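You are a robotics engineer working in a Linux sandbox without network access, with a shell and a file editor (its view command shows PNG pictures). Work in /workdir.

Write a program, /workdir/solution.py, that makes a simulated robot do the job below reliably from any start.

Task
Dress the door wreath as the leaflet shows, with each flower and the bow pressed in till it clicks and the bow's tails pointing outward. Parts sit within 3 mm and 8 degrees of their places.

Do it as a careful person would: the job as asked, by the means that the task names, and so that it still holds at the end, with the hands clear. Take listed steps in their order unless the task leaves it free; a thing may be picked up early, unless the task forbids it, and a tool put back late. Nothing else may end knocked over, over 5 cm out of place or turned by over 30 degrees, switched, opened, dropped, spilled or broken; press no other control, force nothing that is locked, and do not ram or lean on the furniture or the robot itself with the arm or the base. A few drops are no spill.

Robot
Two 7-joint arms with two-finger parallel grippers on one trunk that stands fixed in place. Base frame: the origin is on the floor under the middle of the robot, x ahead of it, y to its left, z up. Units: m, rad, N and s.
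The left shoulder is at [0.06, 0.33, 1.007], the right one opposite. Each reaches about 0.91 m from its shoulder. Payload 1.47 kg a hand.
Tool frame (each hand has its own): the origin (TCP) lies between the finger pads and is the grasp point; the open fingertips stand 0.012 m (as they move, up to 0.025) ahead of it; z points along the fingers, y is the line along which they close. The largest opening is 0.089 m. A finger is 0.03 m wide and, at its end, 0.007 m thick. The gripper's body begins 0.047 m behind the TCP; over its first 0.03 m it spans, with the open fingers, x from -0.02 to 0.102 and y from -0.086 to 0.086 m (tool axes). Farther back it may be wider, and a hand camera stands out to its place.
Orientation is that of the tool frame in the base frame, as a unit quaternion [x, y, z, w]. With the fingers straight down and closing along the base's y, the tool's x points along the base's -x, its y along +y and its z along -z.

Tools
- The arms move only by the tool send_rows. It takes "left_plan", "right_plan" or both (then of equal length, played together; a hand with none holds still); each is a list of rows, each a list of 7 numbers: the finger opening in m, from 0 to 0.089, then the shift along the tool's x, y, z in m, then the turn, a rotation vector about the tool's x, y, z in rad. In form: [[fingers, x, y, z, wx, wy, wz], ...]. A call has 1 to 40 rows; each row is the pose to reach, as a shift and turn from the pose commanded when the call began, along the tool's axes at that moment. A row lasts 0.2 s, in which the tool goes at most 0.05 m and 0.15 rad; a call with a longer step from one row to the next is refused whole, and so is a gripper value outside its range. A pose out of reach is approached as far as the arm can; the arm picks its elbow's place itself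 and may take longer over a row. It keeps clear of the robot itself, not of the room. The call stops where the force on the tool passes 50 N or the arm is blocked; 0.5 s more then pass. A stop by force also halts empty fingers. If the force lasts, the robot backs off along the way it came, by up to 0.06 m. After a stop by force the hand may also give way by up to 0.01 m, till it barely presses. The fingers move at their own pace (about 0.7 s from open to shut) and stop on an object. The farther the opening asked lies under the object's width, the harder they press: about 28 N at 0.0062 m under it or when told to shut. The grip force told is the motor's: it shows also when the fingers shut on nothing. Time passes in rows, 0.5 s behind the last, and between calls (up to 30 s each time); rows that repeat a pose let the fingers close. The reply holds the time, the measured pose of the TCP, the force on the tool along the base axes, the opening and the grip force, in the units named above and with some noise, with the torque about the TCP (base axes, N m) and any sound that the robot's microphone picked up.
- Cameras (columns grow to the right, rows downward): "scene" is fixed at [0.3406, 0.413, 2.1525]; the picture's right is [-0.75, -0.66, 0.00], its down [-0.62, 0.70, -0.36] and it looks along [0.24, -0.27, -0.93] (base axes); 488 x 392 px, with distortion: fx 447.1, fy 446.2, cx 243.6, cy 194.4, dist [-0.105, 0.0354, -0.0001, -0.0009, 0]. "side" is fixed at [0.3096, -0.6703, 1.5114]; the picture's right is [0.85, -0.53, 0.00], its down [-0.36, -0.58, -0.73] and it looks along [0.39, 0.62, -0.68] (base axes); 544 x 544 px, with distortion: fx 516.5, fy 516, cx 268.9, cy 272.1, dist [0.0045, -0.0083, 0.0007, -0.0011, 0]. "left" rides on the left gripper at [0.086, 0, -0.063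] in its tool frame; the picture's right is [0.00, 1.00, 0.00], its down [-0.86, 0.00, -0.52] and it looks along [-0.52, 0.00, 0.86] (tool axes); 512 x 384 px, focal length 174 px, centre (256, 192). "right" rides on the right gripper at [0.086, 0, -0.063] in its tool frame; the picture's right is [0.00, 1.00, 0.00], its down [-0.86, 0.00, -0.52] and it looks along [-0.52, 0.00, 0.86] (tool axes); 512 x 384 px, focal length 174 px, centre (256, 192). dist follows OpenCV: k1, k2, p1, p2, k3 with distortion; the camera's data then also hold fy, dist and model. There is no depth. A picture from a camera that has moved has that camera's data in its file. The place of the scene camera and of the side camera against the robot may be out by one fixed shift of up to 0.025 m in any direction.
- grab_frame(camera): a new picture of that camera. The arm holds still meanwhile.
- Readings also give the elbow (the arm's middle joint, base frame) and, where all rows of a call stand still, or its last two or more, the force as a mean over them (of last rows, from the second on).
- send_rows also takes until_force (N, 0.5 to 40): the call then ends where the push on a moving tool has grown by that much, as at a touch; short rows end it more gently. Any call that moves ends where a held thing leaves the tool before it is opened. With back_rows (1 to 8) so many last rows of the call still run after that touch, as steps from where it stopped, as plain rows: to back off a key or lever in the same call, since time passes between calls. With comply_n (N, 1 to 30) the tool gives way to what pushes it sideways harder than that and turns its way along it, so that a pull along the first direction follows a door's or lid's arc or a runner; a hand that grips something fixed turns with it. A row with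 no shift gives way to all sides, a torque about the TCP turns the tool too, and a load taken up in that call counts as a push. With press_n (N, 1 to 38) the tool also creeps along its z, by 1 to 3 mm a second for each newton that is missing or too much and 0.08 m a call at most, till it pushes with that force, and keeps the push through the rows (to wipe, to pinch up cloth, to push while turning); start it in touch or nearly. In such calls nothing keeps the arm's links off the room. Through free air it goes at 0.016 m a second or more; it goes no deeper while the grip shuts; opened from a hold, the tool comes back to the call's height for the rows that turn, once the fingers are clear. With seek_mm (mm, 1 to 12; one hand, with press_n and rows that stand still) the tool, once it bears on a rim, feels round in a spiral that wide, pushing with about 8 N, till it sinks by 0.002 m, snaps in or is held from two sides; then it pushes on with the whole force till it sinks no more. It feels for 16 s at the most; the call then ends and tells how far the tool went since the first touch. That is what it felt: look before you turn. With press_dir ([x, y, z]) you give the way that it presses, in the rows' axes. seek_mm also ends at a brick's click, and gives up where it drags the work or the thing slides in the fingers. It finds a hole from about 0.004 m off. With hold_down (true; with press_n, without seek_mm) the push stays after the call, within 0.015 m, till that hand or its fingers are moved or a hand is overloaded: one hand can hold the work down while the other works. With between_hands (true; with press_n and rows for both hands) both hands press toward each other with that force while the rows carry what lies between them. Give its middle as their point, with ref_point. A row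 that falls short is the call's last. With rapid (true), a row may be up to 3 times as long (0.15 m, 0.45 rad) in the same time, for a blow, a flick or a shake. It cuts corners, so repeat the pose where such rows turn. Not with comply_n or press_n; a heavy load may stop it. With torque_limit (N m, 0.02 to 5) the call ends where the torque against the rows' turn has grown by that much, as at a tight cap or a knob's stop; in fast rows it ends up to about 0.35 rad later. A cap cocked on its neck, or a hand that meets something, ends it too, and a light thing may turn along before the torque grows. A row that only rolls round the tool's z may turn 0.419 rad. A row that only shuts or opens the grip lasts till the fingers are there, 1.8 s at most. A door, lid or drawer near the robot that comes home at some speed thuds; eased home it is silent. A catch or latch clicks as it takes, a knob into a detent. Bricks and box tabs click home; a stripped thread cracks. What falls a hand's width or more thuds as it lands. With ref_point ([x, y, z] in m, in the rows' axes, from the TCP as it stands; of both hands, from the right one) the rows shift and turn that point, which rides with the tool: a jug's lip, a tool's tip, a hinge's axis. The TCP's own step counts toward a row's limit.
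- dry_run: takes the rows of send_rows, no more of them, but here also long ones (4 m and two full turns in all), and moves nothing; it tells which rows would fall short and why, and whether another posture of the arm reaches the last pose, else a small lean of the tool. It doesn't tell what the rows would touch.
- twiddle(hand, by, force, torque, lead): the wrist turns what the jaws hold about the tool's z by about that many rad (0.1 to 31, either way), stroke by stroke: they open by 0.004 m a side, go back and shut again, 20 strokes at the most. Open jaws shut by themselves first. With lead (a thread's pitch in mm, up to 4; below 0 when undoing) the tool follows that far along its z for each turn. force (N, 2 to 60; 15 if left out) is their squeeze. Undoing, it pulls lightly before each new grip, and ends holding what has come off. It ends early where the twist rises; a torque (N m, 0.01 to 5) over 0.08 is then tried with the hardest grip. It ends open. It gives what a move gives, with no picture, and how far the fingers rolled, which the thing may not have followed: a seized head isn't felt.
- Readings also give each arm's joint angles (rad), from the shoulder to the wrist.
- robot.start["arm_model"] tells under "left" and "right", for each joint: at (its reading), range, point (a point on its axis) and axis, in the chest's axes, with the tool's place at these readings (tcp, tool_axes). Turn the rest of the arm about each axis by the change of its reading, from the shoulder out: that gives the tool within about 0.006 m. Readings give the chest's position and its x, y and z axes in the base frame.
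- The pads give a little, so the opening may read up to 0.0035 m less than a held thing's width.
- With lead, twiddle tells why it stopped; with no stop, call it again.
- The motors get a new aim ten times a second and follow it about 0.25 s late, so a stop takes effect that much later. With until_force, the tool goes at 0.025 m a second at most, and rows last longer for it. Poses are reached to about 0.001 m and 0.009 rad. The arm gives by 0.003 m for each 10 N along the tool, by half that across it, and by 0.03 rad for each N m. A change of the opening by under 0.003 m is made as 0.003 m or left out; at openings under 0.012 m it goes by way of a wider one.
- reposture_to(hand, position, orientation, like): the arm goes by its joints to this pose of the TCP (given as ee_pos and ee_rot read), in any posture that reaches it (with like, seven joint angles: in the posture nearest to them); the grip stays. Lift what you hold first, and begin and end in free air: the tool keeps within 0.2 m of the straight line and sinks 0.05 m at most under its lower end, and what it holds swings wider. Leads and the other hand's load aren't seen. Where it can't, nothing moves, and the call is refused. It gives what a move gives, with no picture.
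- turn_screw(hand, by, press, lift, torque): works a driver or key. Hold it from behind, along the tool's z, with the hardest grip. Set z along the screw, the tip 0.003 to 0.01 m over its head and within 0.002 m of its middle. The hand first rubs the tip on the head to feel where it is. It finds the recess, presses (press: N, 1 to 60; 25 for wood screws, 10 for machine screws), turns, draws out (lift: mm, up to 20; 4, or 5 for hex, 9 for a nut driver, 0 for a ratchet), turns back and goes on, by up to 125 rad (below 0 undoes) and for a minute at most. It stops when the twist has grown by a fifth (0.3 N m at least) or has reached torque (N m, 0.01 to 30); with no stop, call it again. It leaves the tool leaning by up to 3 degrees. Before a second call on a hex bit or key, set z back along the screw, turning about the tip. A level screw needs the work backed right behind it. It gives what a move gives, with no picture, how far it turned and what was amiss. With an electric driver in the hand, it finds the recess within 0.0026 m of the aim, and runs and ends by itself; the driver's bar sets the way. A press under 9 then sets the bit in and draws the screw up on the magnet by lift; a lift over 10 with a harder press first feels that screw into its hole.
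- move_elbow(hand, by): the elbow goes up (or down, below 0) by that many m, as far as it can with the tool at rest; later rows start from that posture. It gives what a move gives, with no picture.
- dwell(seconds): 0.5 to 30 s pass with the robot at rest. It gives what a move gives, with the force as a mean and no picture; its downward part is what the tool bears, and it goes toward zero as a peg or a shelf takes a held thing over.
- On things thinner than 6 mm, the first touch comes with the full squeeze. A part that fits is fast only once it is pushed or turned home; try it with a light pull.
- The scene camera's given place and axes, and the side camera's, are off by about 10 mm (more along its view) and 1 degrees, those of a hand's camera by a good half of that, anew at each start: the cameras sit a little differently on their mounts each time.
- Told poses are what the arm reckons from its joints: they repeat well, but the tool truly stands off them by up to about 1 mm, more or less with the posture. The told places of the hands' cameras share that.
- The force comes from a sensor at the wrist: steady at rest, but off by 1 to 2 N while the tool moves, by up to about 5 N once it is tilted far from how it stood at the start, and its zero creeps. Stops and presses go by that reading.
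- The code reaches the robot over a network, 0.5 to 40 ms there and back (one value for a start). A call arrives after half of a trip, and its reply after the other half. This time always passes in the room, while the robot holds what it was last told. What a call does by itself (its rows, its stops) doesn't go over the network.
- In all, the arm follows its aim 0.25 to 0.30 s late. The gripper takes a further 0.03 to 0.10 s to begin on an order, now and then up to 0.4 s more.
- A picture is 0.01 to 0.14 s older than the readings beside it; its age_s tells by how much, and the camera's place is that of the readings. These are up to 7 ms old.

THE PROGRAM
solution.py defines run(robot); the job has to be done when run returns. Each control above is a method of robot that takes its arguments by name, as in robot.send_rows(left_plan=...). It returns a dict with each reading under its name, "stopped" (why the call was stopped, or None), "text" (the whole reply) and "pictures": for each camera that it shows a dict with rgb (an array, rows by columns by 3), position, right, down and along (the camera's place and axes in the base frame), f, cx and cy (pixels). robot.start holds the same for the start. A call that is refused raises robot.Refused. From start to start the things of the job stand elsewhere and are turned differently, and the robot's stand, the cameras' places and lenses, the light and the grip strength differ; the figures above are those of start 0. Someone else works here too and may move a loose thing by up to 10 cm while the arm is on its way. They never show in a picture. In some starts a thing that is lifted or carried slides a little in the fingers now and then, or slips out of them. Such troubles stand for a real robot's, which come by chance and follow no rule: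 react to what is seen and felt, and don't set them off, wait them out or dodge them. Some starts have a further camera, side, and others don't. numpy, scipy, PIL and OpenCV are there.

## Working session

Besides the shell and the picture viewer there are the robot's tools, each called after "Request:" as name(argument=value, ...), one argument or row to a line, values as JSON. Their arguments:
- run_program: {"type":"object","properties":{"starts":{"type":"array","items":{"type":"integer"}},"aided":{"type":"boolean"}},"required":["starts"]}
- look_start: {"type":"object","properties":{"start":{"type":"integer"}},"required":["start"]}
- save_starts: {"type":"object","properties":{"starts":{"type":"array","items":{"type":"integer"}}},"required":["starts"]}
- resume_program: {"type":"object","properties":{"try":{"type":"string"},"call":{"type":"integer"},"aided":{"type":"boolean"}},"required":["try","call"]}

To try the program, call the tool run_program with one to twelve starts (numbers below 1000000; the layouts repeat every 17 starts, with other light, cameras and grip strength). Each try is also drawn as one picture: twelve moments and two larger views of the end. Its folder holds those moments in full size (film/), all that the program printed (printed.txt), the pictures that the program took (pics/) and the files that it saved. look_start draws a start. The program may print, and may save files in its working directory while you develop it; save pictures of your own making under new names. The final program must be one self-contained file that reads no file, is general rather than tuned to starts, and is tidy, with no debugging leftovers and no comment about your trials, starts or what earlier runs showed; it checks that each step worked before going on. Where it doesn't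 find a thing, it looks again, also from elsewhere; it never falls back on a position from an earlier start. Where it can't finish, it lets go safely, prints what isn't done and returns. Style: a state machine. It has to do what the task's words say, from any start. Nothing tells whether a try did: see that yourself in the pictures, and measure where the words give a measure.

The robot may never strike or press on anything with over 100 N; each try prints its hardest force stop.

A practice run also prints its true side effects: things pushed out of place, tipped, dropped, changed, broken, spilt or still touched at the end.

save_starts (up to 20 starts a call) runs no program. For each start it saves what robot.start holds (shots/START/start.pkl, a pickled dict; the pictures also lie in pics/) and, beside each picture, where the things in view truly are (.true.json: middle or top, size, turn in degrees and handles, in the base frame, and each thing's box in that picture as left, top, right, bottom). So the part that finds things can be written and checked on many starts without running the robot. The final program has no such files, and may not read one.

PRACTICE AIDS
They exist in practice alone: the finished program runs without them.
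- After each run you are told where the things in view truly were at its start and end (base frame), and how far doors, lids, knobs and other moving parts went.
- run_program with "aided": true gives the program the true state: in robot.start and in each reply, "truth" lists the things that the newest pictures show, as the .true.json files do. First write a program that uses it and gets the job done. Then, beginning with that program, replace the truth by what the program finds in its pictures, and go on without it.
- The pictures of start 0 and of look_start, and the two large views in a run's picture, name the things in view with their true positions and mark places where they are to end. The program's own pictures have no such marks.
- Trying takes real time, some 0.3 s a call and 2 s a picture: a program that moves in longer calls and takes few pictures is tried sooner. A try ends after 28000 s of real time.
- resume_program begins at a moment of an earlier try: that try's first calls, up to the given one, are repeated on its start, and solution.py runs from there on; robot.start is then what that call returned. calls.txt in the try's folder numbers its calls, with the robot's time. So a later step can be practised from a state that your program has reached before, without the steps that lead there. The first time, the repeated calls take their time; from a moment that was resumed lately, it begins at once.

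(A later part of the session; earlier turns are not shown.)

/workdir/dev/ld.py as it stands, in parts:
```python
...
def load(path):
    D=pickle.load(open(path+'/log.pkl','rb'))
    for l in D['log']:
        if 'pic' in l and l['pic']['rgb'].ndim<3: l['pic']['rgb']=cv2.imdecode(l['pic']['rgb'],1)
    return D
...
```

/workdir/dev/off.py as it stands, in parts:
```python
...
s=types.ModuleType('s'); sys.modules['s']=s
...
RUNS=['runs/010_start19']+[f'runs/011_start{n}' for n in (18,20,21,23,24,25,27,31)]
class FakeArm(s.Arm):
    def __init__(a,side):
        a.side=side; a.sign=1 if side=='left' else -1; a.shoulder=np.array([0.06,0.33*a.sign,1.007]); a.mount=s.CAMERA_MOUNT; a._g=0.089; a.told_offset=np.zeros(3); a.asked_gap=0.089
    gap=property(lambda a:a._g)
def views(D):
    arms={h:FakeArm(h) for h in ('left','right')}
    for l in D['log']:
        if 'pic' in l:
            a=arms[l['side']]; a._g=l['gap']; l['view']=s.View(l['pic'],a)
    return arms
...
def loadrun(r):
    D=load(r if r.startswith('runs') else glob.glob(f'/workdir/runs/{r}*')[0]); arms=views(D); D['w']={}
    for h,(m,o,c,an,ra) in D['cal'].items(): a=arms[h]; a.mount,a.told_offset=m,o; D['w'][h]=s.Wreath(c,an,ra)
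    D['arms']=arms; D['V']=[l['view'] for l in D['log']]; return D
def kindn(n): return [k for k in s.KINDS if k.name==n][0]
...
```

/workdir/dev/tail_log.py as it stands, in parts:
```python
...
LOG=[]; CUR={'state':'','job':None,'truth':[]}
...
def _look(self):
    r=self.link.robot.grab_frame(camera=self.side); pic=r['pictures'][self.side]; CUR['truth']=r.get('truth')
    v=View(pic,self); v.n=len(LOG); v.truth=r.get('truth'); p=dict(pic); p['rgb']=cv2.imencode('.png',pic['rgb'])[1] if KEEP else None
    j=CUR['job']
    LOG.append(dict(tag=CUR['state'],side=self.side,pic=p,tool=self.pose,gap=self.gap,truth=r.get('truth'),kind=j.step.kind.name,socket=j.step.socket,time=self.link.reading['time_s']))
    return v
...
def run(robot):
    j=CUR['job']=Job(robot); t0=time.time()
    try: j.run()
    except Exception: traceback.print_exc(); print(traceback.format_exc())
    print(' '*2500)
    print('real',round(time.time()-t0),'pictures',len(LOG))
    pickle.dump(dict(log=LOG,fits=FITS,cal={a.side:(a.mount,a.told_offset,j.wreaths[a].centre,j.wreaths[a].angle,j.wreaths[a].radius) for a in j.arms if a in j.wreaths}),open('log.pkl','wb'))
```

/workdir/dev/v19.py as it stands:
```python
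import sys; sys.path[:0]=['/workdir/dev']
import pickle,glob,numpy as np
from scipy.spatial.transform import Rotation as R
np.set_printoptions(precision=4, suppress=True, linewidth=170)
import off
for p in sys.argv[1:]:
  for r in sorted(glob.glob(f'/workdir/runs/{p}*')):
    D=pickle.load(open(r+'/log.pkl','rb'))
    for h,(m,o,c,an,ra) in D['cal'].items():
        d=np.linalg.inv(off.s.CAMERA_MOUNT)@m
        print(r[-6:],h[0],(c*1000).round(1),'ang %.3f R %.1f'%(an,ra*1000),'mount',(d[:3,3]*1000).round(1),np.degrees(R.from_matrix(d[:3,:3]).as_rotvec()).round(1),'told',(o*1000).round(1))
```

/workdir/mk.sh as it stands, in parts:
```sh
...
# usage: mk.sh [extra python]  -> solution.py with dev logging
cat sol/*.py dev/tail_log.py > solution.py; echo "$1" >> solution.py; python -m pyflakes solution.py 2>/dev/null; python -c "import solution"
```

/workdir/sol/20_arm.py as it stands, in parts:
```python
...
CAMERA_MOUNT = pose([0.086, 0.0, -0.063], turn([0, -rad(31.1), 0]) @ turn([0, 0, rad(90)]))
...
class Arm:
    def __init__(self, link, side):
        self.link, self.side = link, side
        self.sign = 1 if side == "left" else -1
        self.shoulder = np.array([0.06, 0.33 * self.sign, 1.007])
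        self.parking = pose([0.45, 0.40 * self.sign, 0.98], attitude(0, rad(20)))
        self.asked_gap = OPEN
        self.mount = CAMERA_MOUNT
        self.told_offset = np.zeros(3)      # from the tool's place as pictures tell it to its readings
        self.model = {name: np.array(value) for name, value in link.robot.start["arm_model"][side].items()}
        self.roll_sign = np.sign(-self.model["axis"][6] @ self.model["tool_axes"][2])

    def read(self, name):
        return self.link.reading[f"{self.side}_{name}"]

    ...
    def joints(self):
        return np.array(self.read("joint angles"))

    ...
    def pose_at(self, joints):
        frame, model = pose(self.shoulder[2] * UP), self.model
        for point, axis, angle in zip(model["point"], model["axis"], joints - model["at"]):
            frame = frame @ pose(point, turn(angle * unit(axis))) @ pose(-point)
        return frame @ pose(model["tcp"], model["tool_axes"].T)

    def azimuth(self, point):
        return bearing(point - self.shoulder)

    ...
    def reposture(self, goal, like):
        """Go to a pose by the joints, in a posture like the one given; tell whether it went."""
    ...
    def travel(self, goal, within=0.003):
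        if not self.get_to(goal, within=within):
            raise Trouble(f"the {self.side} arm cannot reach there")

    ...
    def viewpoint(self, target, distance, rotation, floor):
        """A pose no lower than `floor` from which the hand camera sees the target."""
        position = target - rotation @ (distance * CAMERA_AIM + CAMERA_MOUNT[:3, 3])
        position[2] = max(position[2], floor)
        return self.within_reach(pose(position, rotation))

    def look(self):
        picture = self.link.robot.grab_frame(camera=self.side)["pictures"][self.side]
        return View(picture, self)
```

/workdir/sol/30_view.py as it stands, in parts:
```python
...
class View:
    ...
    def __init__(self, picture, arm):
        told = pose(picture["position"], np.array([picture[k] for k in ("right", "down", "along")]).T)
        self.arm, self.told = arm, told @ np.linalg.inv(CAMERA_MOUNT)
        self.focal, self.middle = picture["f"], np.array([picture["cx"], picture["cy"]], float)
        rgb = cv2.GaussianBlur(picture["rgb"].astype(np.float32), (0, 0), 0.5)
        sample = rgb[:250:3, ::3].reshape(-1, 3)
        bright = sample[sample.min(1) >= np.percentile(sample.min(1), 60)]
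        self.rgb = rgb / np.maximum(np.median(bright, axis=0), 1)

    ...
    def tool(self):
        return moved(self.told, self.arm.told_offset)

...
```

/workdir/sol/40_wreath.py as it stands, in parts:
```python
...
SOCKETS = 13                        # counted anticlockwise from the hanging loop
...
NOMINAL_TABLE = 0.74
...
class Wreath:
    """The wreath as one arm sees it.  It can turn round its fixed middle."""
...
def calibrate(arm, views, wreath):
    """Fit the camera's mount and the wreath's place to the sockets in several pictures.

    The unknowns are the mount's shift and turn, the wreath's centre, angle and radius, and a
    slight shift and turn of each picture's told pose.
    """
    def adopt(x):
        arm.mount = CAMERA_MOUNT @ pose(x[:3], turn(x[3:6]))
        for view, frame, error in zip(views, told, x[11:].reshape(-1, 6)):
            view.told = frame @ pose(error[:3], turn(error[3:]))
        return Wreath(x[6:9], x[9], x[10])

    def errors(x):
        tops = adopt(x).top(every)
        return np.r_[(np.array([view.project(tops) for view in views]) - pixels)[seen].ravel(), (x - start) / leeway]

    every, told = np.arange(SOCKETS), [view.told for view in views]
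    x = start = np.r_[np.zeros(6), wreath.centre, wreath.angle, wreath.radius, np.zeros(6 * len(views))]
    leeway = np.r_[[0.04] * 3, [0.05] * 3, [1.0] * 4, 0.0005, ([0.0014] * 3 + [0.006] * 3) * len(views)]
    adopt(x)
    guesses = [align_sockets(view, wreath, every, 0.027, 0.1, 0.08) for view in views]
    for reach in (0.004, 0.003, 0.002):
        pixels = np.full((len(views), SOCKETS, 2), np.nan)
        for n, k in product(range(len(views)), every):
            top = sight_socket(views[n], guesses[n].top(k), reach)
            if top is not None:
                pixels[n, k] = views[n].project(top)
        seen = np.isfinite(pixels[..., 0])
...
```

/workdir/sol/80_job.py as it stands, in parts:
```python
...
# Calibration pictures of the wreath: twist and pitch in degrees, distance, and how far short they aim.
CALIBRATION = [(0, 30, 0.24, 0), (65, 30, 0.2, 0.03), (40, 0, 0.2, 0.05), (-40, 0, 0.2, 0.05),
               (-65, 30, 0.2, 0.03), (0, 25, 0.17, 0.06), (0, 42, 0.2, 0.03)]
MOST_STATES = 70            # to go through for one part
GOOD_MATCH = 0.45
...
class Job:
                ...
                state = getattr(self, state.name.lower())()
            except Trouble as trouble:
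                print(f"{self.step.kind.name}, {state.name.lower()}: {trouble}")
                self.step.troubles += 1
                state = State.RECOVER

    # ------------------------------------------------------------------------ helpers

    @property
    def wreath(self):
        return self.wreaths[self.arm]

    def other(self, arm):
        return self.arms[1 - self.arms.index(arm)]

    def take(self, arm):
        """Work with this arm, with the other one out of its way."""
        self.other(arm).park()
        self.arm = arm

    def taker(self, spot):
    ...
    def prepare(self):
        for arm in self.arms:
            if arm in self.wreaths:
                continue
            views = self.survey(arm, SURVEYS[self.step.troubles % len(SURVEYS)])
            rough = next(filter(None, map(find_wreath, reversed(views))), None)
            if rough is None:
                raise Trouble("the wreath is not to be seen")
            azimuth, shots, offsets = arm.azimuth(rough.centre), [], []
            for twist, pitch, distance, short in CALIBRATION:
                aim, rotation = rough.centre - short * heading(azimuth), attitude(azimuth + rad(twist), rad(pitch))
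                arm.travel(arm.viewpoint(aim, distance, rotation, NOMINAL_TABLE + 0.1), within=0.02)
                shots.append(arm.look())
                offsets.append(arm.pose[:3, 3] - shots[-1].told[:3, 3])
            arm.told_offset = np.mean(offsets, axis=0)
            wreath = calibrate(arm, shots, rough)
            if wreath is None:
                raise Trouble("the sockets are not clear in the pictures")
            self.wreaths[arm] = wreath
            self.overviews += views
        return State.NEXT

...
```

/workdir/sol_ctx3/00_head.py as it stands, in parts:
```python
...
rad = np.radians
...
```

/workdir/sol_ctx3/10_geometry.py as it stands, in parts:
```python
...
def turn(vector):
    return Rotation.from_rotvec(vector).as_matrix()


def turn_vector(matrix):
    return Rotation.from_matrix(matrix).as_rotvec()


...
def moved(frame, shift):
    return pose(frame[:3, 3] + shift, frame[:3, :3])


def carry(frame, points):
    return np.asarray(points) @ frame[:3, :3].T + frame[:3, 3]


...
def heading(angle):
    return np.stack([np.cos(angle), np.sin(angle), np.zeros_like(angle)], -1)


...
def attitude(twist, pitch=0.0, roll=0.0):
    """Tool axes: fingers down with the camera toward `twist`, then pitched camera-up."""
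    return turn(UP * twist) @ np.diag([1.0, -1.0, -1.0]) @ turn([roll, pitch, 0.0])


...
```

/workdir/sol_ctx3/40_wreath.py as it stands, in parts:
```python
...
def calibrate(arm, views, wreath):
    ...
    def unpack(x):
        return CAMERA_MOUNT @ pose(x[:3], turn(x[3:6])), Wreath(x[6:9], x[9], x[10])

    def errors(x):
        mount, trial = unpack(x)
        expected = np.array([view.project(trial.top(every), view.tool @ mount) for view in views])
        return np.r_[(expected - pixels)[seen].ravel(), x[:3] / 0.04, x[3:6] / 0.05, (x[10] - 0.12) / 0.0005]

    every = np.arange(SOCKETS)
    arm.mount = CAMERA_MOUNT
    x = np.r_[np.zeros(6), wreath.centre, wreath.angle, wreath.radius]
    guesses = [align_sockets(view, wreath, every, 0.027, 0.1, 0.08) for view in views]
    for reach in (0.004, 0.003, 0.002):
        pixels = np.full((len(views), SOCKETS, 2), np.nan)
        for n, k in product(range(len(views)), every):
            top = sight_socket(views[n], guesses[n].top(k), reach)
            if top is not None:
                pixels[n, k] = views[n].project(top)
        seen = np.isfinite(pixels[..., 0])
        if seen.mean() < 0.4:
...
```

```bash
cd /workdir && cat dev/e_post.py; cat runs/023_start34/printed.txt | cut -c1-220 | head -70; cat dev/v22.py
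```

```text
def pnp(v,W0):
    G=align_sockets(v,W0,np.arange(13),0.009,0.05,0.04); px=np.full((13,2),np.nan)
    for k in range(13):
        p=sight_socket(v,G.top(k),0.003)
        if p is not None: px[k]=v.project(p)
    ok=np.isfinite(px[:,0])
    def e(x): return (v.project(Wreath(x[:3],x[3]).top(np.arange(13)))-px)[ok].ravel()
    r=least_squares(e,np.r_[G.centre,G.angle],loss='cauchy',f_scale=0.4,x_scale=0.001); return r.x
def postures(job):
    for arm in job.arms:
        job.take(arm); W=job.wreath; az=arm.azimuth(W.centre); print(arm.side,(W.centre*1000).round(1))
        goal=arm.viewpoint(W.centre,0.24,attitude(az,rad(20)),0.9); arm.travel(goal)
        def rep(tag):
            x=pnp(arm.look(),W); print('  ',tag,arm.joints.round(1),'elbow',np.array(arm.read('elbow')).round(2),(x[:3]*1000).round(1),x[3].round(3))
        rep('as is')
        for sh in ([-2.3,1.3,2.2],[-2.2,.9,2.2],[-1.5,.7,1.6],[-0.8,.6,.9],[0,.4,0],[.8,.4,-.8],[0.84,-1.3,-0.9],[0.84,-0.85,-0.9],[1.6,-.7,-1.5],[2.3,-.6,-2.2],[0,-.4,0],[-.7,-.5,.7]):
            ok=_rep(arm,goal,np.array(sh+[2.0,-.5,1.,.4]))
            if ok: rep(sh)
    return State.FINISH
Job.next=postures; KEEP=False
  [0] prepare l
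   reposture left True [0.5  0.52 1.  ] [ 0 40  0] [-0.6  0.2  0.8  1.9 -0.1  1.2 -2.9]
   reposture right True [ 0.45 -0.4   0.98] [ 0 20  0] [-0.1  0.1  0.6  2.4 -0.5 -0.   0.4]
left [679.6  52.7 762.8]
   as is [-1.9 -0.6  2.2  1.8  0.7  0.7 -0.5] elbow [0.16 0.16 1.23] [680.1  53.3 762.6] 0.006
   [-2.3, 1.3, 2.2] [-0.4  0.6  1.   1.8 -0.8  0.8  0.5] elbow [0.26 0.38 1.23] [680.5  49.2 765.5] -0.0
   [-2.2, 0.9, 2.2] [-2.5 -0.4  2.9  1.8  0.2  0.6 -0.1] elbow [0.19 0.24 1.26] [679.7  51.4 762.5] 0.003
   [-1.5, 0.7, 1.6] [-0.4  0.6  1.   1.8 -0.8  0.8  0.5] elbow [0.26 0.37 1.23] [680.4  49.2 765.5] -0.0
   [-0.8, 0.6, 0.9] [-0.4  0.6  1.   1.8 -0.8  0.8  0.5] elbow [0.26 0.37 1.23] [680.3  49.  765.5] -0.001
   [0, 0.4, 0] [ 0.1  0.4  0.4  1.8 -0.3  0.6  0.2] elbow [0.22 0.3  1.26] [680.8  49.7 765.5] 0.001
   [0.8, 0.4, -0.8] [ 0.7  0.4 -0.3  1.8  0.2  0.6 -0.1] elbow [0.19 0.24 1.26] [680.7  50.9 765.2] 0.003
   [0.84, -1.3, -0.9] [ 0.5  0.4 -0.1  1.8  0.   0.6 -0. ] elbow [0.2  0.26 1.26] [680.7  50.4 765.4] 0.002
   [0.84, -0.85, -0.9] [ 0.4  0.4 -0.   1.8  0.   0.6 -0. ] elbow [0.2  0.26 1.26] [680.7  50.5 765.4] 0.002
   [1.6, -0.7, -1.5] [ 2.5 -1.2 -1.6  1.7 -1.4  1.3  0.7] elbow [0.31 0.45 1.11] [680.6  47.9 765.6] -0.0
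   [2.3, -0.6, -2.2] [ 2.7 -0.6 -2.1  1.8 -0.8  0.8  0.5] elbow [0.25 0.37 1.23] [679.6  48.7 763.4] -0.0
   [0, -0.4, 0] [ 0.4  0.4  0.   1.8 -0.   0.6  0. ] elbow [0.2  0.27 1.26] [680.6  50.1 765.3] 0.002
   [-0.7, -0.5, 0.7] [ 0.1  0.4  0.3  1.8 -0.2  0.6  0.1] elbow [0.22 0.29 1.26] [680.4  49.7 765.8] 0.0
right [679.8  50.2 766.6]
   as is [-0.2  0.8  1.   1.5 -0.9  0.9  0.5] elbow [ 0.29 -0.33  1.19] [679.9  50.1 766.6] 0.005
   [-2.3, 1.3, 2.2] [-0.2  0.8  1.   1.5 -0.9  0.9  0.5] elbow [ 0.3  -0.33  1.19] [680.   50.1 766.3] 0.005
   [-2.2, 0.9, 2.2] [-1.9 -0.7  2.3  1.5  0.7  0.8 -0.4] elbow [ 0.18 -0.14  1.21] [679.6  50.3 766.3] 0.005
   [-1.5, 0.7, 1.6] [-0.2  0.8  1.   1.5 -0.9  0.9  0.5] elbow [ 0.3  -0.33  1.19] [679.7  50.2 766.3] 0.005
   [-0.8, 0.6, 0.9] [-0.2  0.8  1.   1.5 -0.9  0.9  0.5] elbow [ 0.3  -0.33  1.19] [679.9  50.1 766.7] 0.005
   [0, 0.4, 0] [ 0.4  0.5  0.2  1.6 -0.1  0.7  0.1] elbow [ 0.24 -0.25  1.23] [679.8  50.  766.4] 0.006
   [0.8, 0.4, -0.8] [ 0.8  0.5 -0.3  1.6  0.2  0.7 -0.1] elbow [ 0.21 -0.2   1.23] [679.8  50.3 766.2] 0.005
   [0.84, -1.3, -0.9] [ 0.5  0.5  0.   1.6 -0.   0.7  0. ] elbow [ 0.22 -0.23  1.23] [679.9  50.  766.6] 0.005
   [0.84, -0.85, -0.9] [ 0.5  0.5  0.   1.6 -0.   0.7  0. ] elbow [ 0.22 -0.23  1.23] [679.8  50.  766.5] 0.006
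   [1.6, -0.7, -1.5] [ 0.8  0.5 -0.3  1.6  0.2  0.7 -0.1] elbow [ 0.21 -0.2   1.23] [679.9  50.2 766.3] 0.006
   [2.3, -0.6, -2.2] [ 2.8 -1.2 -1.7  1.5 -1.4  1.2  0.6] elbow [ 0.33 -0.37  1.12] [679.4  50.  766.3] 0.005
   [0, -0.4, 0] [ 0.6  0.5  0.   1.6 -0.   0.7  0. ] elbow [ 0.22 -0.23  1.23] [680.   50.1 766.3] 0.005
   [-0.7, -0.5, 0.7] [ 0.3  0.6  0.3  1.6 -0.3  0.7  0.2] elbow [ 0.24 -0.26  1.23] [679.7  49.8 766.5] 0.004
  [140] finish r
Not done: collar on socket 1, collar on socket 4, collar on socket 11, collar on socket 8, yellow gerbera on socket 11, red gerbera on socket 8, yellow gerbera on socket 1, red gerbera on socket 4, pink rose on socket 2,
                                                                                                                                                                                                                            
real 106 pictures 46
from off import *
from scipy.optimize import least_squares
def pnp(v,W0):
    G=s.align_sockets(v,W0,np.arange(13),0.009,0.05,0.04); px=np.full((13,2),np.nan)
    for k in range(13):
        p=s.sight_socket(v,G.top(k),0.003)
        if p is not None: px[k]=v.project(p)
    ok=np.isfinite(px[:,0])
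    if ok.sum()<8: return None
    def e(x): return (v.project(s.Wreath(x[:3],x[3]).top(np.arange(13)))-px)[ok].ravel()
    r=least_squares(e,np.r_[G.centre,G.angle],loss='cauchy',f_scale=0.4,x_scale=0.001); return r.x,ok.sum(),np.median(np.abs(r.fun))
r,h=sys.argv[1:3]; D=loadrun(r); W=D['w']['right' if h=='left' else 'left']; W.angle=0
for n,l in enumerate(D['log'][:int(sys.argv[3])]):
    if l['side']==h:
        x=pnp(l['view'],W)
        if x: print(n,l['tag'],round(l['time']),l['tool'][:3,3].round(2),np.degrees(s.attitude_angles(l['tool'][:3,:3])).round(),(x[0][:3]*1000).round(1),x[0][3].round(3),x[1],x[2].round(2))
```

```bash
cd /workdir && cat runs/023_start28/printed.txt | cut -c1-150 | head -36; cat dev/ld.py; python - <<'E'
import pickle,numpy as np
np.set_printoptions(precision=3,suppress=True)
import glob
for n in range(17):
    S=pickle.load(open(f'shots/{n}/start.pkl','rb'))
    print(n,np.array(S['left_joint angles']),np.array(S['right_joint angles']))
print(S['arm_model']['left'])
E
```

```text
  [0] prepare l
   reposture left True [0.5  0.52 1.  ] [ 0 40  0] [ 1.6 -0.6 -1.1  2.2 -0.6  1.3 -2.4]
   reposture right True [ 0.45 -0.4   0.98] [ 0 20  0] [-0.3  0.1  0.8  2.4 -0.6 -0.   0.5]
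left [680.2  49.8 767.8]
   as is [-1.9 -0.6  2.2  1.8  0.7  0.7 -0.4] elbow [0.16 0.17 1.23] [680.3  49.7 767.8] 0.0
   [-2.3, 1.3, 2.2] [-0.4  0.6  1.   1.8 -0.8  0.8  0.5] elbow [0.26 0.37 1.22] [680.8  50.1 767.5] 0.0
   [-2.2, 0.9, 2.2] [-2.4 -0.4  2.7  1.8  0.2  0.6 -0.2] elbow [0.19 0.23 1.26] [680.4  49.8 767.9] -0.0
   [-1.5, 0.7, 1.6] [-0.4  0.6  1.   1.8 -0.8  0.8  0.5] elbow [0.26 0.37 1.23] [680.6  50.3 767.3] 0.001
   [-0.8, 0.6, 0.9] [-0.4  0.6  1.   1.8 -0.8  0.8  0.5] elbow [0.26 0.37 1.22] [680.5  50.5 767.4] 0.0
   [0, 0.4, 0] [ 0.1  0.4  0.4  1.8 -0.2  0.6  0.2] elbow [0.22 0.29 1.26] [680.5  50.3 767.7] 0.0
   [0.8, 0.4, -0.8] [ 0.7  0.4 -0.3  1.8  0.2  0.6 -0.1] elbow [0.19 0.24 1.26] [680.5  49.9 767.8] -0.0
   [0.84, -1.3, -0.9] [ 0.4  0.4 -0.   1.8  0.   0.6 -0. ] elbow [0.2  0.26 1.26] [680.4  50.1 767.8] -0.0
   [0.84, -0.85, -0.9] [ 0.4  0.4 -0.   1.8  0.   0.6 -0. ] elbow [0.2  0.26 1.26] [680.6  50.1 767.8] -0.0
   [1.6, -0.7, -1.5] [ 2.5 -1.2 -1.6  1.7 -1.4  1.3  0.7] elbow [0.31 0.44 1.12] [680.4  50.4 766.9] 0.001
   [2.3, -0.6, -2.2] [ 2.7 -0.6 -2.1  1.8 -0.8  0.8  0.5] elbow [0.25 0.37 1.23] [680.6  50.4 767.3] -0.0
   [0, -0.4, 0] [ 0.4  0.4  0.   1.8 -0.   0.6  0. ] elbow [0.2  0.27 1.26] [680.4  50.  767.8] -0.0
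   [-0.7, -0.5, 0.7] [ 0.1  0.4  0.4  1.8 -0.2  0.6  0.1] elbow [0.22 0.3  1.26] [680.6  50.2 767.7] 0.0
right [680.8  47.6 766.6]
   as is [-0.2  0.8  1.   1.5 -0.9  0.9  0.5] elbow [ 0.29 -0.33  1.19] [679.6  48.  766.4] -0.012
   [-2.3, 1.3, 2.2] [-0.2  0.8  1.1  1.5 -0.9  0.9  0.5] elbow [ 0.3  -0.33  1.18] [679.3  48.1 766.2] -0.013
   [-2.2, 0.9, 2.2] [-2.  -0.7  2.3  1.5  0.7  0.8 -0.4] elbow [ 0.18 -0.14  1.21] [682.   49.8 769.6] -0.011
   [-1.5, 0.7, 1.6] [-0.2  0.8  1.1  1.5 -0.9  0.9  0.5] elbow [ 0.3  -0.33  1.19] [679.6  48.2 766.3] -0.012
   [-0.8, 0.6, 0.9] [-0.2  0.8  1.1  1.5 -0.9  0.9  0.5] elbow [ 0.3  -0.33  1.19] [679.1  47.9 766. ] -0.012
   [0, 0.4, 0] [ 0.4  0.5  0.2  1.6 -0.1  0.7  0.1] elbow [ 0.24 -0.25  1.23] [680.6  48.1 766.7] -0.014
   [0.8, 0.4, -0.8] [ 0.8  0.5 -0.3  1.6  0.2  0.7 -0.1] elbow [ 0.21 -0.2   1.23] [681.5  48.4 767.4] -0.013
   [0.84, -1.3, -0.9] [ 0.5  0.5 -0.   1.6 -0.   0.7  0. ] elbow [ 0.22 -0.23  1.23] [681.1  48.3 767.3] -0.013
   [0.84, -0.85, -0.9] [ 0.6  0.5 -0.   1.6  0.   0.7  0. ] elbow [ 0.22 -0.23  1.23] [680.7  48.1 766.8] -0.013
   [1.6, -0.7, -1.5] [ 0.8  0.5 -0.3  1.6  0.2  0.7 -0.1] elbow [ 0.21 -0.2   1.23] [681.1  48.7 767.3] -0.013
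   [2.3, -0.6, -2.2] [ 2.8 -1.2 -1.7  1.5 -1.4  1.2  0.6] elbow [ 0.33 -0.37  1.12] [679.1  48.3 767.1] -0.009
   [0, -0.4, 0] [ 0.5  0.5  0.   1.6  0.   0.7 -0. ] elbow [ 0.23 -0.23  1.23] [680.9  48.3 767. ] -0.014
   [-0.7, -0.5, 0.7] [ 0.3  0.6  0.3  1.6 -0.2  0.7  0.1] elbow [ 0.24 -0.26  1.23] [680.5  48.4 766.8] -0.013
  [140] finish r
Not done: collar on socket 1, collar on socket 4, collar on socket 11, collar on socket 8, yellow gerbera on socket 11, red gerbera on socket 8, yello
                                                                                                                                                      
real 110 pictures 46
import sys, pickle, glob, cv2, numpy as np
sys.path.insert(0,'/workdir/dev')
np.set_printoptions(precision=4, suppress=True, linewidth=170)
def load(path):
    D=pickle.load(open(path+'/log.pkl','rb'))
    for l in D['log']:
        if 'pic' in l and l['pic']['rgb'].ndim<3: l['pic']['rgb']=cv2.imdecode(l['pic']['rgb'],1)
    return D
def wr(name,rgb): cv2.imwrite('/workdir/v/'+name+'.png',np.ascontiguousarray(rgb[...,::-1]))
def grid(ims,n):
    h=max(i.shape[0] for i in ims); w=max(i.shape[1] for i in ims)
    out=np.zeros((h*((len(ims)+n-1)//n),w*n,3),np.uint8)
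    for k,i in enumerate(ims): out[k//n*h:k//n*h+i.shape[0],k%n*w:k%n*w+i.shape[1]]=i if i.ndim==3 else i[...,None]
    return out
0 [ 1.744 -0.667 -1.384  1.864 -0.658  1.452 -2.641] [ 1.051 -0.405 -0.379  2.066 -0.148  1.456 -2.424]
1 [-1.351 -0.398  0.941  1.979  0.321  1.414  2.639] [ 0.52  -0.103  0.211  1.84   0.023  1.401 -2.416]
2 [ 0.691 -0.257 -0.246  2.108 -0.066  1.281 -2.67 ] [ 1.644 -0.609 -1.15   2.101 -0.564  1.356 -2.433]
3 [ 1.052 -0.546 -0.578  2.101 -0.288  1.517 -2.583] [ 0.621 -0.117 -0.112  2.03  -0.016  1.229 -2.627]
4 [ 0.672 -0.311 -0.265  2.201 -0.082  1.243 -2.695] [ 1.456 -0.463 -0.846  2.016 -0.344  1.452 -2.433]
5 [ 0.497 -0.059  0.044  1.977  0.003  1.223 -2.601] [ 1.426 -0.506 -0.81   2.004 -0.361  1.508 -2.435]
6 [ 0.66  -0.353 -0.258  2.068 -0.091  1.415 -2.714] [ 1.449 -0.384 -0.887  2.122 -0.307  1.281 -2.452]
7 [ 1.41  -0.375 -1.075  2.149 -0.353  1.197 -2.641] [ 1.433 -0.457 -0.89   2.194 -0.37   1.265 -2.433]
8 [ 0.688 -0.279 -0.255  2.115 -0.073  1.3   -2.681] [ 1.234 -0.543 -0.944  2.21  -0.449  1.299 -2.648]
9 [ 1.07  -0.44  -0.401  2.105 -0.169  1.449 -2.417] [ 1.449 -0.375 -0.869  2.063 -0.291  1.335 -2.457]
10 [ 1.143 -0.482 -0.777  2.039 -0.333  1.466 -2.677] [-0.531  0.419  0.871  1.614 -0.332  1.264 -2.74 ]
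11 [ 0.679 -0.253 -0.251  2.213 -0.066  1.175 -2.681] [ 0.648 -0.113 -0.141  2.08  -0.017  1.173 -2.628]
12 [ 1.066 -0.414 -0.393  2.087 -0.155  1.442 -2.417] [ 1.442 -0.415 -0.894  2.173 -0.339  1.257 -2.442]
13 [ 0.688 -0.293 -0.258  2.108 -0.077  1.319 -2.684] [ 1.375 -0.29  -1.131  2.075 -0.281  1.206 -2.779]
14 [ 2.15  -0.56  -1.599  1.864 -0.583  1.309 -2.426] [ 1.407 -0.539 -0.805  2.047 -0.38   1.492 -2.431]
15 [ 0.656 -0.356 -0.258  2.051 -0.089  1.438 -2.716] [-1.129  0.524  1.607  1.906 -0.546  1.299 -2.498]
16 [ 0.925 -0.435 -0.476  2.058 -0.194  1.475 -2.637] [ 1.456 -0.3   -0.876  2.032 -0.236  1.312 -2.478]
{'at': [0.92433, -0.43389, -0.47578, 2.05844, -0.19426, 1.47568, -2.63737], 'range': [[-3.05433, 3.05433], [-2.02458, 2.05949], [-3.05433, 3.05433], [-0.05236, 3.15905], [-3.05433, 3.05433], [-1.65806, 3.10669], [-3.05433, 3.05433]], 'point': [[0.06, 0.33, 0.0], [0.06, 0.33, 0.0], [-0.0142, 0.4283, 0.2659], [0.0305, 0.409, 0.2855], [0.3424, 0.2535, 0.3286], [0.3424, 0.2535, 0.3286], [0.4089, 0.2166, 0.2316]], 'axis': [[0.0, 0.0, -1.0], [0.7982, 0.6024, 0.0], [0.2533, -0.3355, -0.9073], [0.4591, 0.8673, -0.1926], [-0.8709, 0.4822, 0.095], [0.4843, 0.8749, -0.0003], [0.0001, 0.0003, 1.0]], 'slides': [False, False, False, False, False, False, False], 'tcp': [0.4088, 0.2166, 0.0818], 'tool_axes': [[-1.0, 0.0013, 0.0001], [0.0013, 1.0, -0.0003], [-0.0001, -0.0003, -1.0]]}
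```

```bash
cd /workdir && cat > dev/v23.py <<'E'
from off import *
import re
for st in (34,28):
    txt=open(f'/workdir/runs/023_start{st}/printed.txt').read()
    S=pickle.load(open(f'/workdir/shots/{st%17}/start.pkl','rb'))
    for h,blk in zip(('left','right'),re.split(r'\n(?:left|right) \[',txt)[1:]):
        a=FakeArm(h); a.model={k:np.array(v) for k,v in S['arm_model'][h].items()}
        rows=re.findall(r'\[([-\d\. ]+)\] elbow \[.*?\] \[([-\d\. ]+)\] (\S+)',blk)
        A=[];b=[]
        for q,c,an in rows:
            q=np.array(q.split(),float); c=np.array(c.split(),float)/1000
            J=[]
            for j in range(7):
                d=np.eye(7)[j]*1e-4; C=a.pose_at(q)@np.linalg.inv(a.pose_at(q+d))
                J.append(np.r_[s.carry(C,c)-c,0.1*s.turn_vector(C[:3,:3])[2]]/1e-4)
            A.append(np.c_[np.array(J).T,np.eye(4)]); b.append(np.r_[c,0.1*float(an)])
        A=np.concatenate(A); b=np.concatenate(b)
        x=np.linalg.lstsq(np.r_[A/0.0002,np.eye(11)[:7]/0.004],np.r_[b/0.0002,np.zeros(7)],rcond=None)[0]
        r=(b-A@x).reshape(-1,4)*1000
        print(st,h,'offsets mrad',(x[:7]*1000).round(1),'centre',(x[7:]*1000).round(1),'rms',r.std(0).round(2),'before',(b.reshape(-1,4)*1000).std(0).round(2))
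E
cd dev && python v23.py
```

```text
34 left offsets mrad [ 0.2  2.2 -1.2 -4.5  4.6  4.6 -4.8] centre [680.7  50.3 765.3   0.1] rms [0.12 0.15 0.17 0.05] before [0.37 1.32 1.14 0.18]
34 right offsets mrad [ 0.   0.1 -0.2  0.3 -1.1  0.3 -1.6] centre [679.8  49.7 766.2   0.7] rms [0.15 0.1  0.13 0.05] before [0.16 0.13 0.15 0.05]
28 left offsets mrad [-0.   0.1  1.   1.   0.5 -0.8 -0.4] centre [680.   49.4 767.4  -0.1] rms [0.09 0.11 0.08 0.04] before [0.13 0.23 0.28 0.04]
28 right offsets mrad [-0.1 -1.2  2.1 -0.2 -9.2 -1.3  5.3] centre [681.8  48.3 768.3  -1.2] rms [0.2  0.18 0.11 0.07] before [0.92 0.46 0.87 0.13]
```

```bash
cd /workdir && cp -r sol sol_ctx5 && python - <<'E'
import re
def sub(f,a,b,n=1):
    s=open(f).read(); assert s.count(a)>=1,(f,a); open(f,'w').write(s.replace(a,b) if n==0 else s.replace(a,b,n))
sub('sol/10_geometry.py',"    return Rotation.from_rotvec(vector).as_matrix()\n","    return cv2.Rodrigues(np.array(vector, float))[0]\n")
sub('sol/20_arm.py',"""        self.mount = CAMERA_MOUNT
""","""        self.mount = CAMERA_MOUNT
        self.joint_errors = np.zeros(7)     # how far the joints truly stand off their readings
""")
sub('sol/20_arm.py',"""    @property
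    def pose(self):
        return pose(self.read("ee_pos"), Rotation.from_quat(self.read("ee_rot")).as_matrix())
""","""    @property
    def pose(self):
        told = pose(self.read("ee_pos"), Rotation.from_quat(self.read("ee_rot")).as_matrix())
        return self.corrected(told, self.joints)
""")
sub('sol/20_arm.py',"""    def azimuth(self, point):""","""    def corrected(self, told, joints):
        \"\"\"The tool's true pose, for one that the robot reckons from these readings of the joints.\"\"\"
        return self.pose_at(joints + self.joint_errors) @ np.linalg.inv(self.pose_at(joints)) @ told

    def azimuth(self, point):""")
sub('sol/30_view.py',"""        self.arm, self.told = arm, told @ np.linalg.inv(CAMERA_MOUNT)
""","""        self.arm, self.joints, self.told = arm, arm.joints, told @ np.linalg.inv(CAMERA_MOUNT)
""")
sub('sol/30_view.py',"return moved(self.told, self.arm.told_offset)","return self.arm.corrected(moved(self.told, self.arm.told_offset), self.joints)")
sub('sol/40_wreath.py','''    """Fit the camera's mount and the wreath's place to the sockets in several pictures.

    The unknowns are the mount's shift and turn, the wreath's centre, angle and radius, and a
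    slight shift and turn of each picture's told pose.
    """
    def adopt(x):
        arm.mount = CAMERA_MOUNT @ pose(x[:3], turn(x[3:6]))
        for view, frame, error in zip(views, told, x[11:].reshape(-1, 6)):
            view.told = frame @ pose(error[:3], turn(error[3:]))
        return Wreath(x[6:9], x[9], x[10])
''','''    """Fit the arm's errors and the wreath's place to the sockets in several pictures.

    The unknowns are the shift and turn of the camera on its mount, the errors of the joints,
    and the wreath's centre, angle and radius.
    """
    def adopt(x):
        arm.mount, arm.joint_errors = CAMERA_MOUNT @ pose(x[:3], turn(x[3:6])), x[6:13]
        return Wreath(x[13:16], x[16], x[17])
''')
sub('sol/40_wreath.py','''    every, told = np.arange(SOCKETS), [view.told for view in views]
    x = start = np.r_[np.zeros(6), wreath.centre, wreath.angle, wreath.radius, np.zeros(6 * len(views))]
    leeway = np.r_[[0.04] * 3, [0.05] * 3, [1.0] * 4, 0.0005, ([0.0014] * 3 + [0.006] * 3) * len(views)]
''','''    every = np.arange(SOCKETS)
    x = start = np.r_[np.zeros(13), wreath.centre, wreath.angle, wreath.radius]
    leeway = np.r_[[0.04] * 3, [0.05] * 3, [0.012] * 7, [1.0] * 4, 0.0005]
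''')
sub('sol/80_job.py','''            azimuth, shots, offsets = arm.azimuth(rough.centre), [], []
            for twist, pitch, distance, short in CALIBRATION:
                aim, rotation = rough.centre - short * heading(azimuth), attitude(azimuth + rad(twist), rad(pitch))
                arm.travel(arm.viewpoint(aim, distance, rotation, NOMINAL_TABLE + 0.1), within=0.02)
                shots.append(arm.look())
                offsets.append(arm.pose[:3, 3] - shots[-1].told[:3, 3])
            arm.told_offset = np.mean(offsets, axis=0)
''','''            azimuth, shots = arm.azimuth(rough.centre), []
            high = arm.viewpoint(rough.centre, 0.24, attitude(azimuth, rad(20)), NOMINAL_TABLE + 0.17)
            for posture, places in CALIBRATION:
                arm.travel(high, within=0.02)
                arm.reposture(high, np.array(posture))
                shots.append(arm.look())
                for twist, pitch, distance, short in places:
                    aim, rotation = rough.centre - short * heading(azimuth), attitude(azimuth + rad(twist), rad(pitch))
                    arm.travel(arm.viewpoint(aim, distance, rotation, NOMINAL_TABLE + 0.1), within=0.02)
                    shots.append(arm.look())
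            arm.told_offset += arm.pose[:3, 3] - shots[-1].tool[:3, 3]
''')
sub('sol/80_job.py','''CALIBRATION = [(0, 30, 0.24, 0), (65, 30, 0.2, 0.03), (40, 0, 0.2, 0.05), (-40, 0, 0.2, 0.05),
               (-65, 30, 0.2, 0.03), (0, 25, 0.17, 0.06), (0, 42, 0.2, 0.03)]
''','''PLACES = [(65, 30, 0.2, 0.03), (40, 0, 0.2, 0.05), (-40, 0, 0.2, 0.05), (-65, 30, 0.2, 0.03), (0, 25, 0.17, 0.06), (0, 42, 0.2, 0.03)]
CALIBRATION = [((-2.0, -0.6, 2.3, 1.8, 0.7, 0.7, -0.4), PLACES),
               ((2.6, -0.7, -2.0, 1.8, -0.9, 0.9, 0.5), PLACES),
               ((-0.2, 0.6, 0.8, 1.8, -0.7, 0.8, 0.4), PLACES)]
''')
sub('dev/tail_log.py',"tool=self.pose,gap=self.gap,","tool=self.pose,joints=self.joints,ee=np.array(self.read('ee_pos')),gap=self.gap,")
sub('dev/tail_log.py',"pickle.dump(dict(log=LOG,","pickle.dump(dict(model={a.side:a.model for a in j.arms},jerr={a.side:a.joint_errors for a in j.arms},log=LOG,")
sub('dev/off.py',"a.told_offset=np.zeros(3); a.asked_gap=0.089\n","a.told_offset=np.zeros(3); a.asked_gap=0.089; a.joint_errors=np.zeros(7); a._j=np.zeros(7); a.model=MODEL[side]\n    joints=property(lambda a:a._j)\n")
sub('dev/off.py',"class FakeArm","MODEL={h:{k:np.array(v) for k,v in m.items()} for h,m in pickle.load(open('/workdir/shots/0/start.pkl','rb'))['arm_model'].items() if h in ('left','right')}\nclass FakeArm")
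sub('dev/off.py',"a._g=l['gap']; l['view']","a._g=l['gap']; a._j=l.get('joints',np.zeros(7)); l['view']")
sub('dev/off.py',"    D['arms']=arms; D['V']=","    for h,e in D.get('jerr',{}).items(): arms[h].joint_errors=e; arms[h].model=D['model'][h]\n    D['arms']=arms; D['V']=")
sub('dev/v19.py',"'told',(o*1000).round(1))","'told',(o*1000).round(1),'J',(D.get('jerr',{h:np.zeros(7)})[h]*1000).round(1))")
E
grep -n "turn(" sol/*.py | grep -v "def turn" | cut -c1-170 | head -50; ./mk.sh "LIMIT=0"
```

```text
sol/10_geometry.py:60:    return turn(UP * twist) @ np.diag([1.0, -1.0, -1.0]) @ turn([roll, pitch, 0.0])
sol/10_geometry.py:65:    level = turn(swing(rotation[:, 2], -UP)) @ rotation
sol/20_arm.py:5:CAMERA_MOUNT = pose([0.086, 0.0, -0.063], turn([0, -rad(31.1), 0]) @ turn([0, 0, rad(90)]))
sol/20_arm.py:77:            frame = frame @ pose(point, turn(angle * unit(axis))) @ pose(-point)
sol/40_wreath.py:31:        return pose(self.top(socket) - kind.seat * UP, turn(UP * self.outward(socket)))
sol/40_wreath.py:99:        arm.mount, arm.joint_errors = CAMERA_MOUNT @ pose(x[:3], turn(x[3:6])), x[6:13]
sol/50_parts.py:70:    pieces = [(leaf @ turn(UP * k * 2 * np.pi / 7).T, 0) for k in range(7)]
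sol/60_fit.py:36:        camera = pose(camera[:3, 3], turn(swing(camera[:3, 2], unit(sight))) @ camera[:3, :3])
sol/60_fit.py:114:        return Fit(self.windows, self.part @ head @ pose(shift, turn(spin)) @ np.linalg.inv(head))
sol/60_fit.py:150:SPINS = [turn(UP * angle) for angle in np.arange(16) * np.pi / 8]
sol/60_fit.py:155:        return [turn(UP * angle) for angle in np.arange(5) * 2 * np.pi / 35]
sol/60_fit.py:164:    flipped = [turn([np.pi, 0, 0])] if kind.round else []
sol/60_fit.py:165:    return upright_turns(kind) + flipped + [spin @ turn([*lean, 0]) for lean in leans for spin in SPINS]
sol/60_fit.py:220:    rotations = [turn([0, pitch, 0]) @ expected[:3, :3] @ turn(UP * spin)
sol/70_plan.py:209:        resting = turn(UP * direction * rad(30)) @ turn([0, kind.lean, 0])
sol/80_job.py:407:        turns = np.array([stem @ pose(rotation=turn(UP * angle)) @ np.linalg.inv(stem)
```

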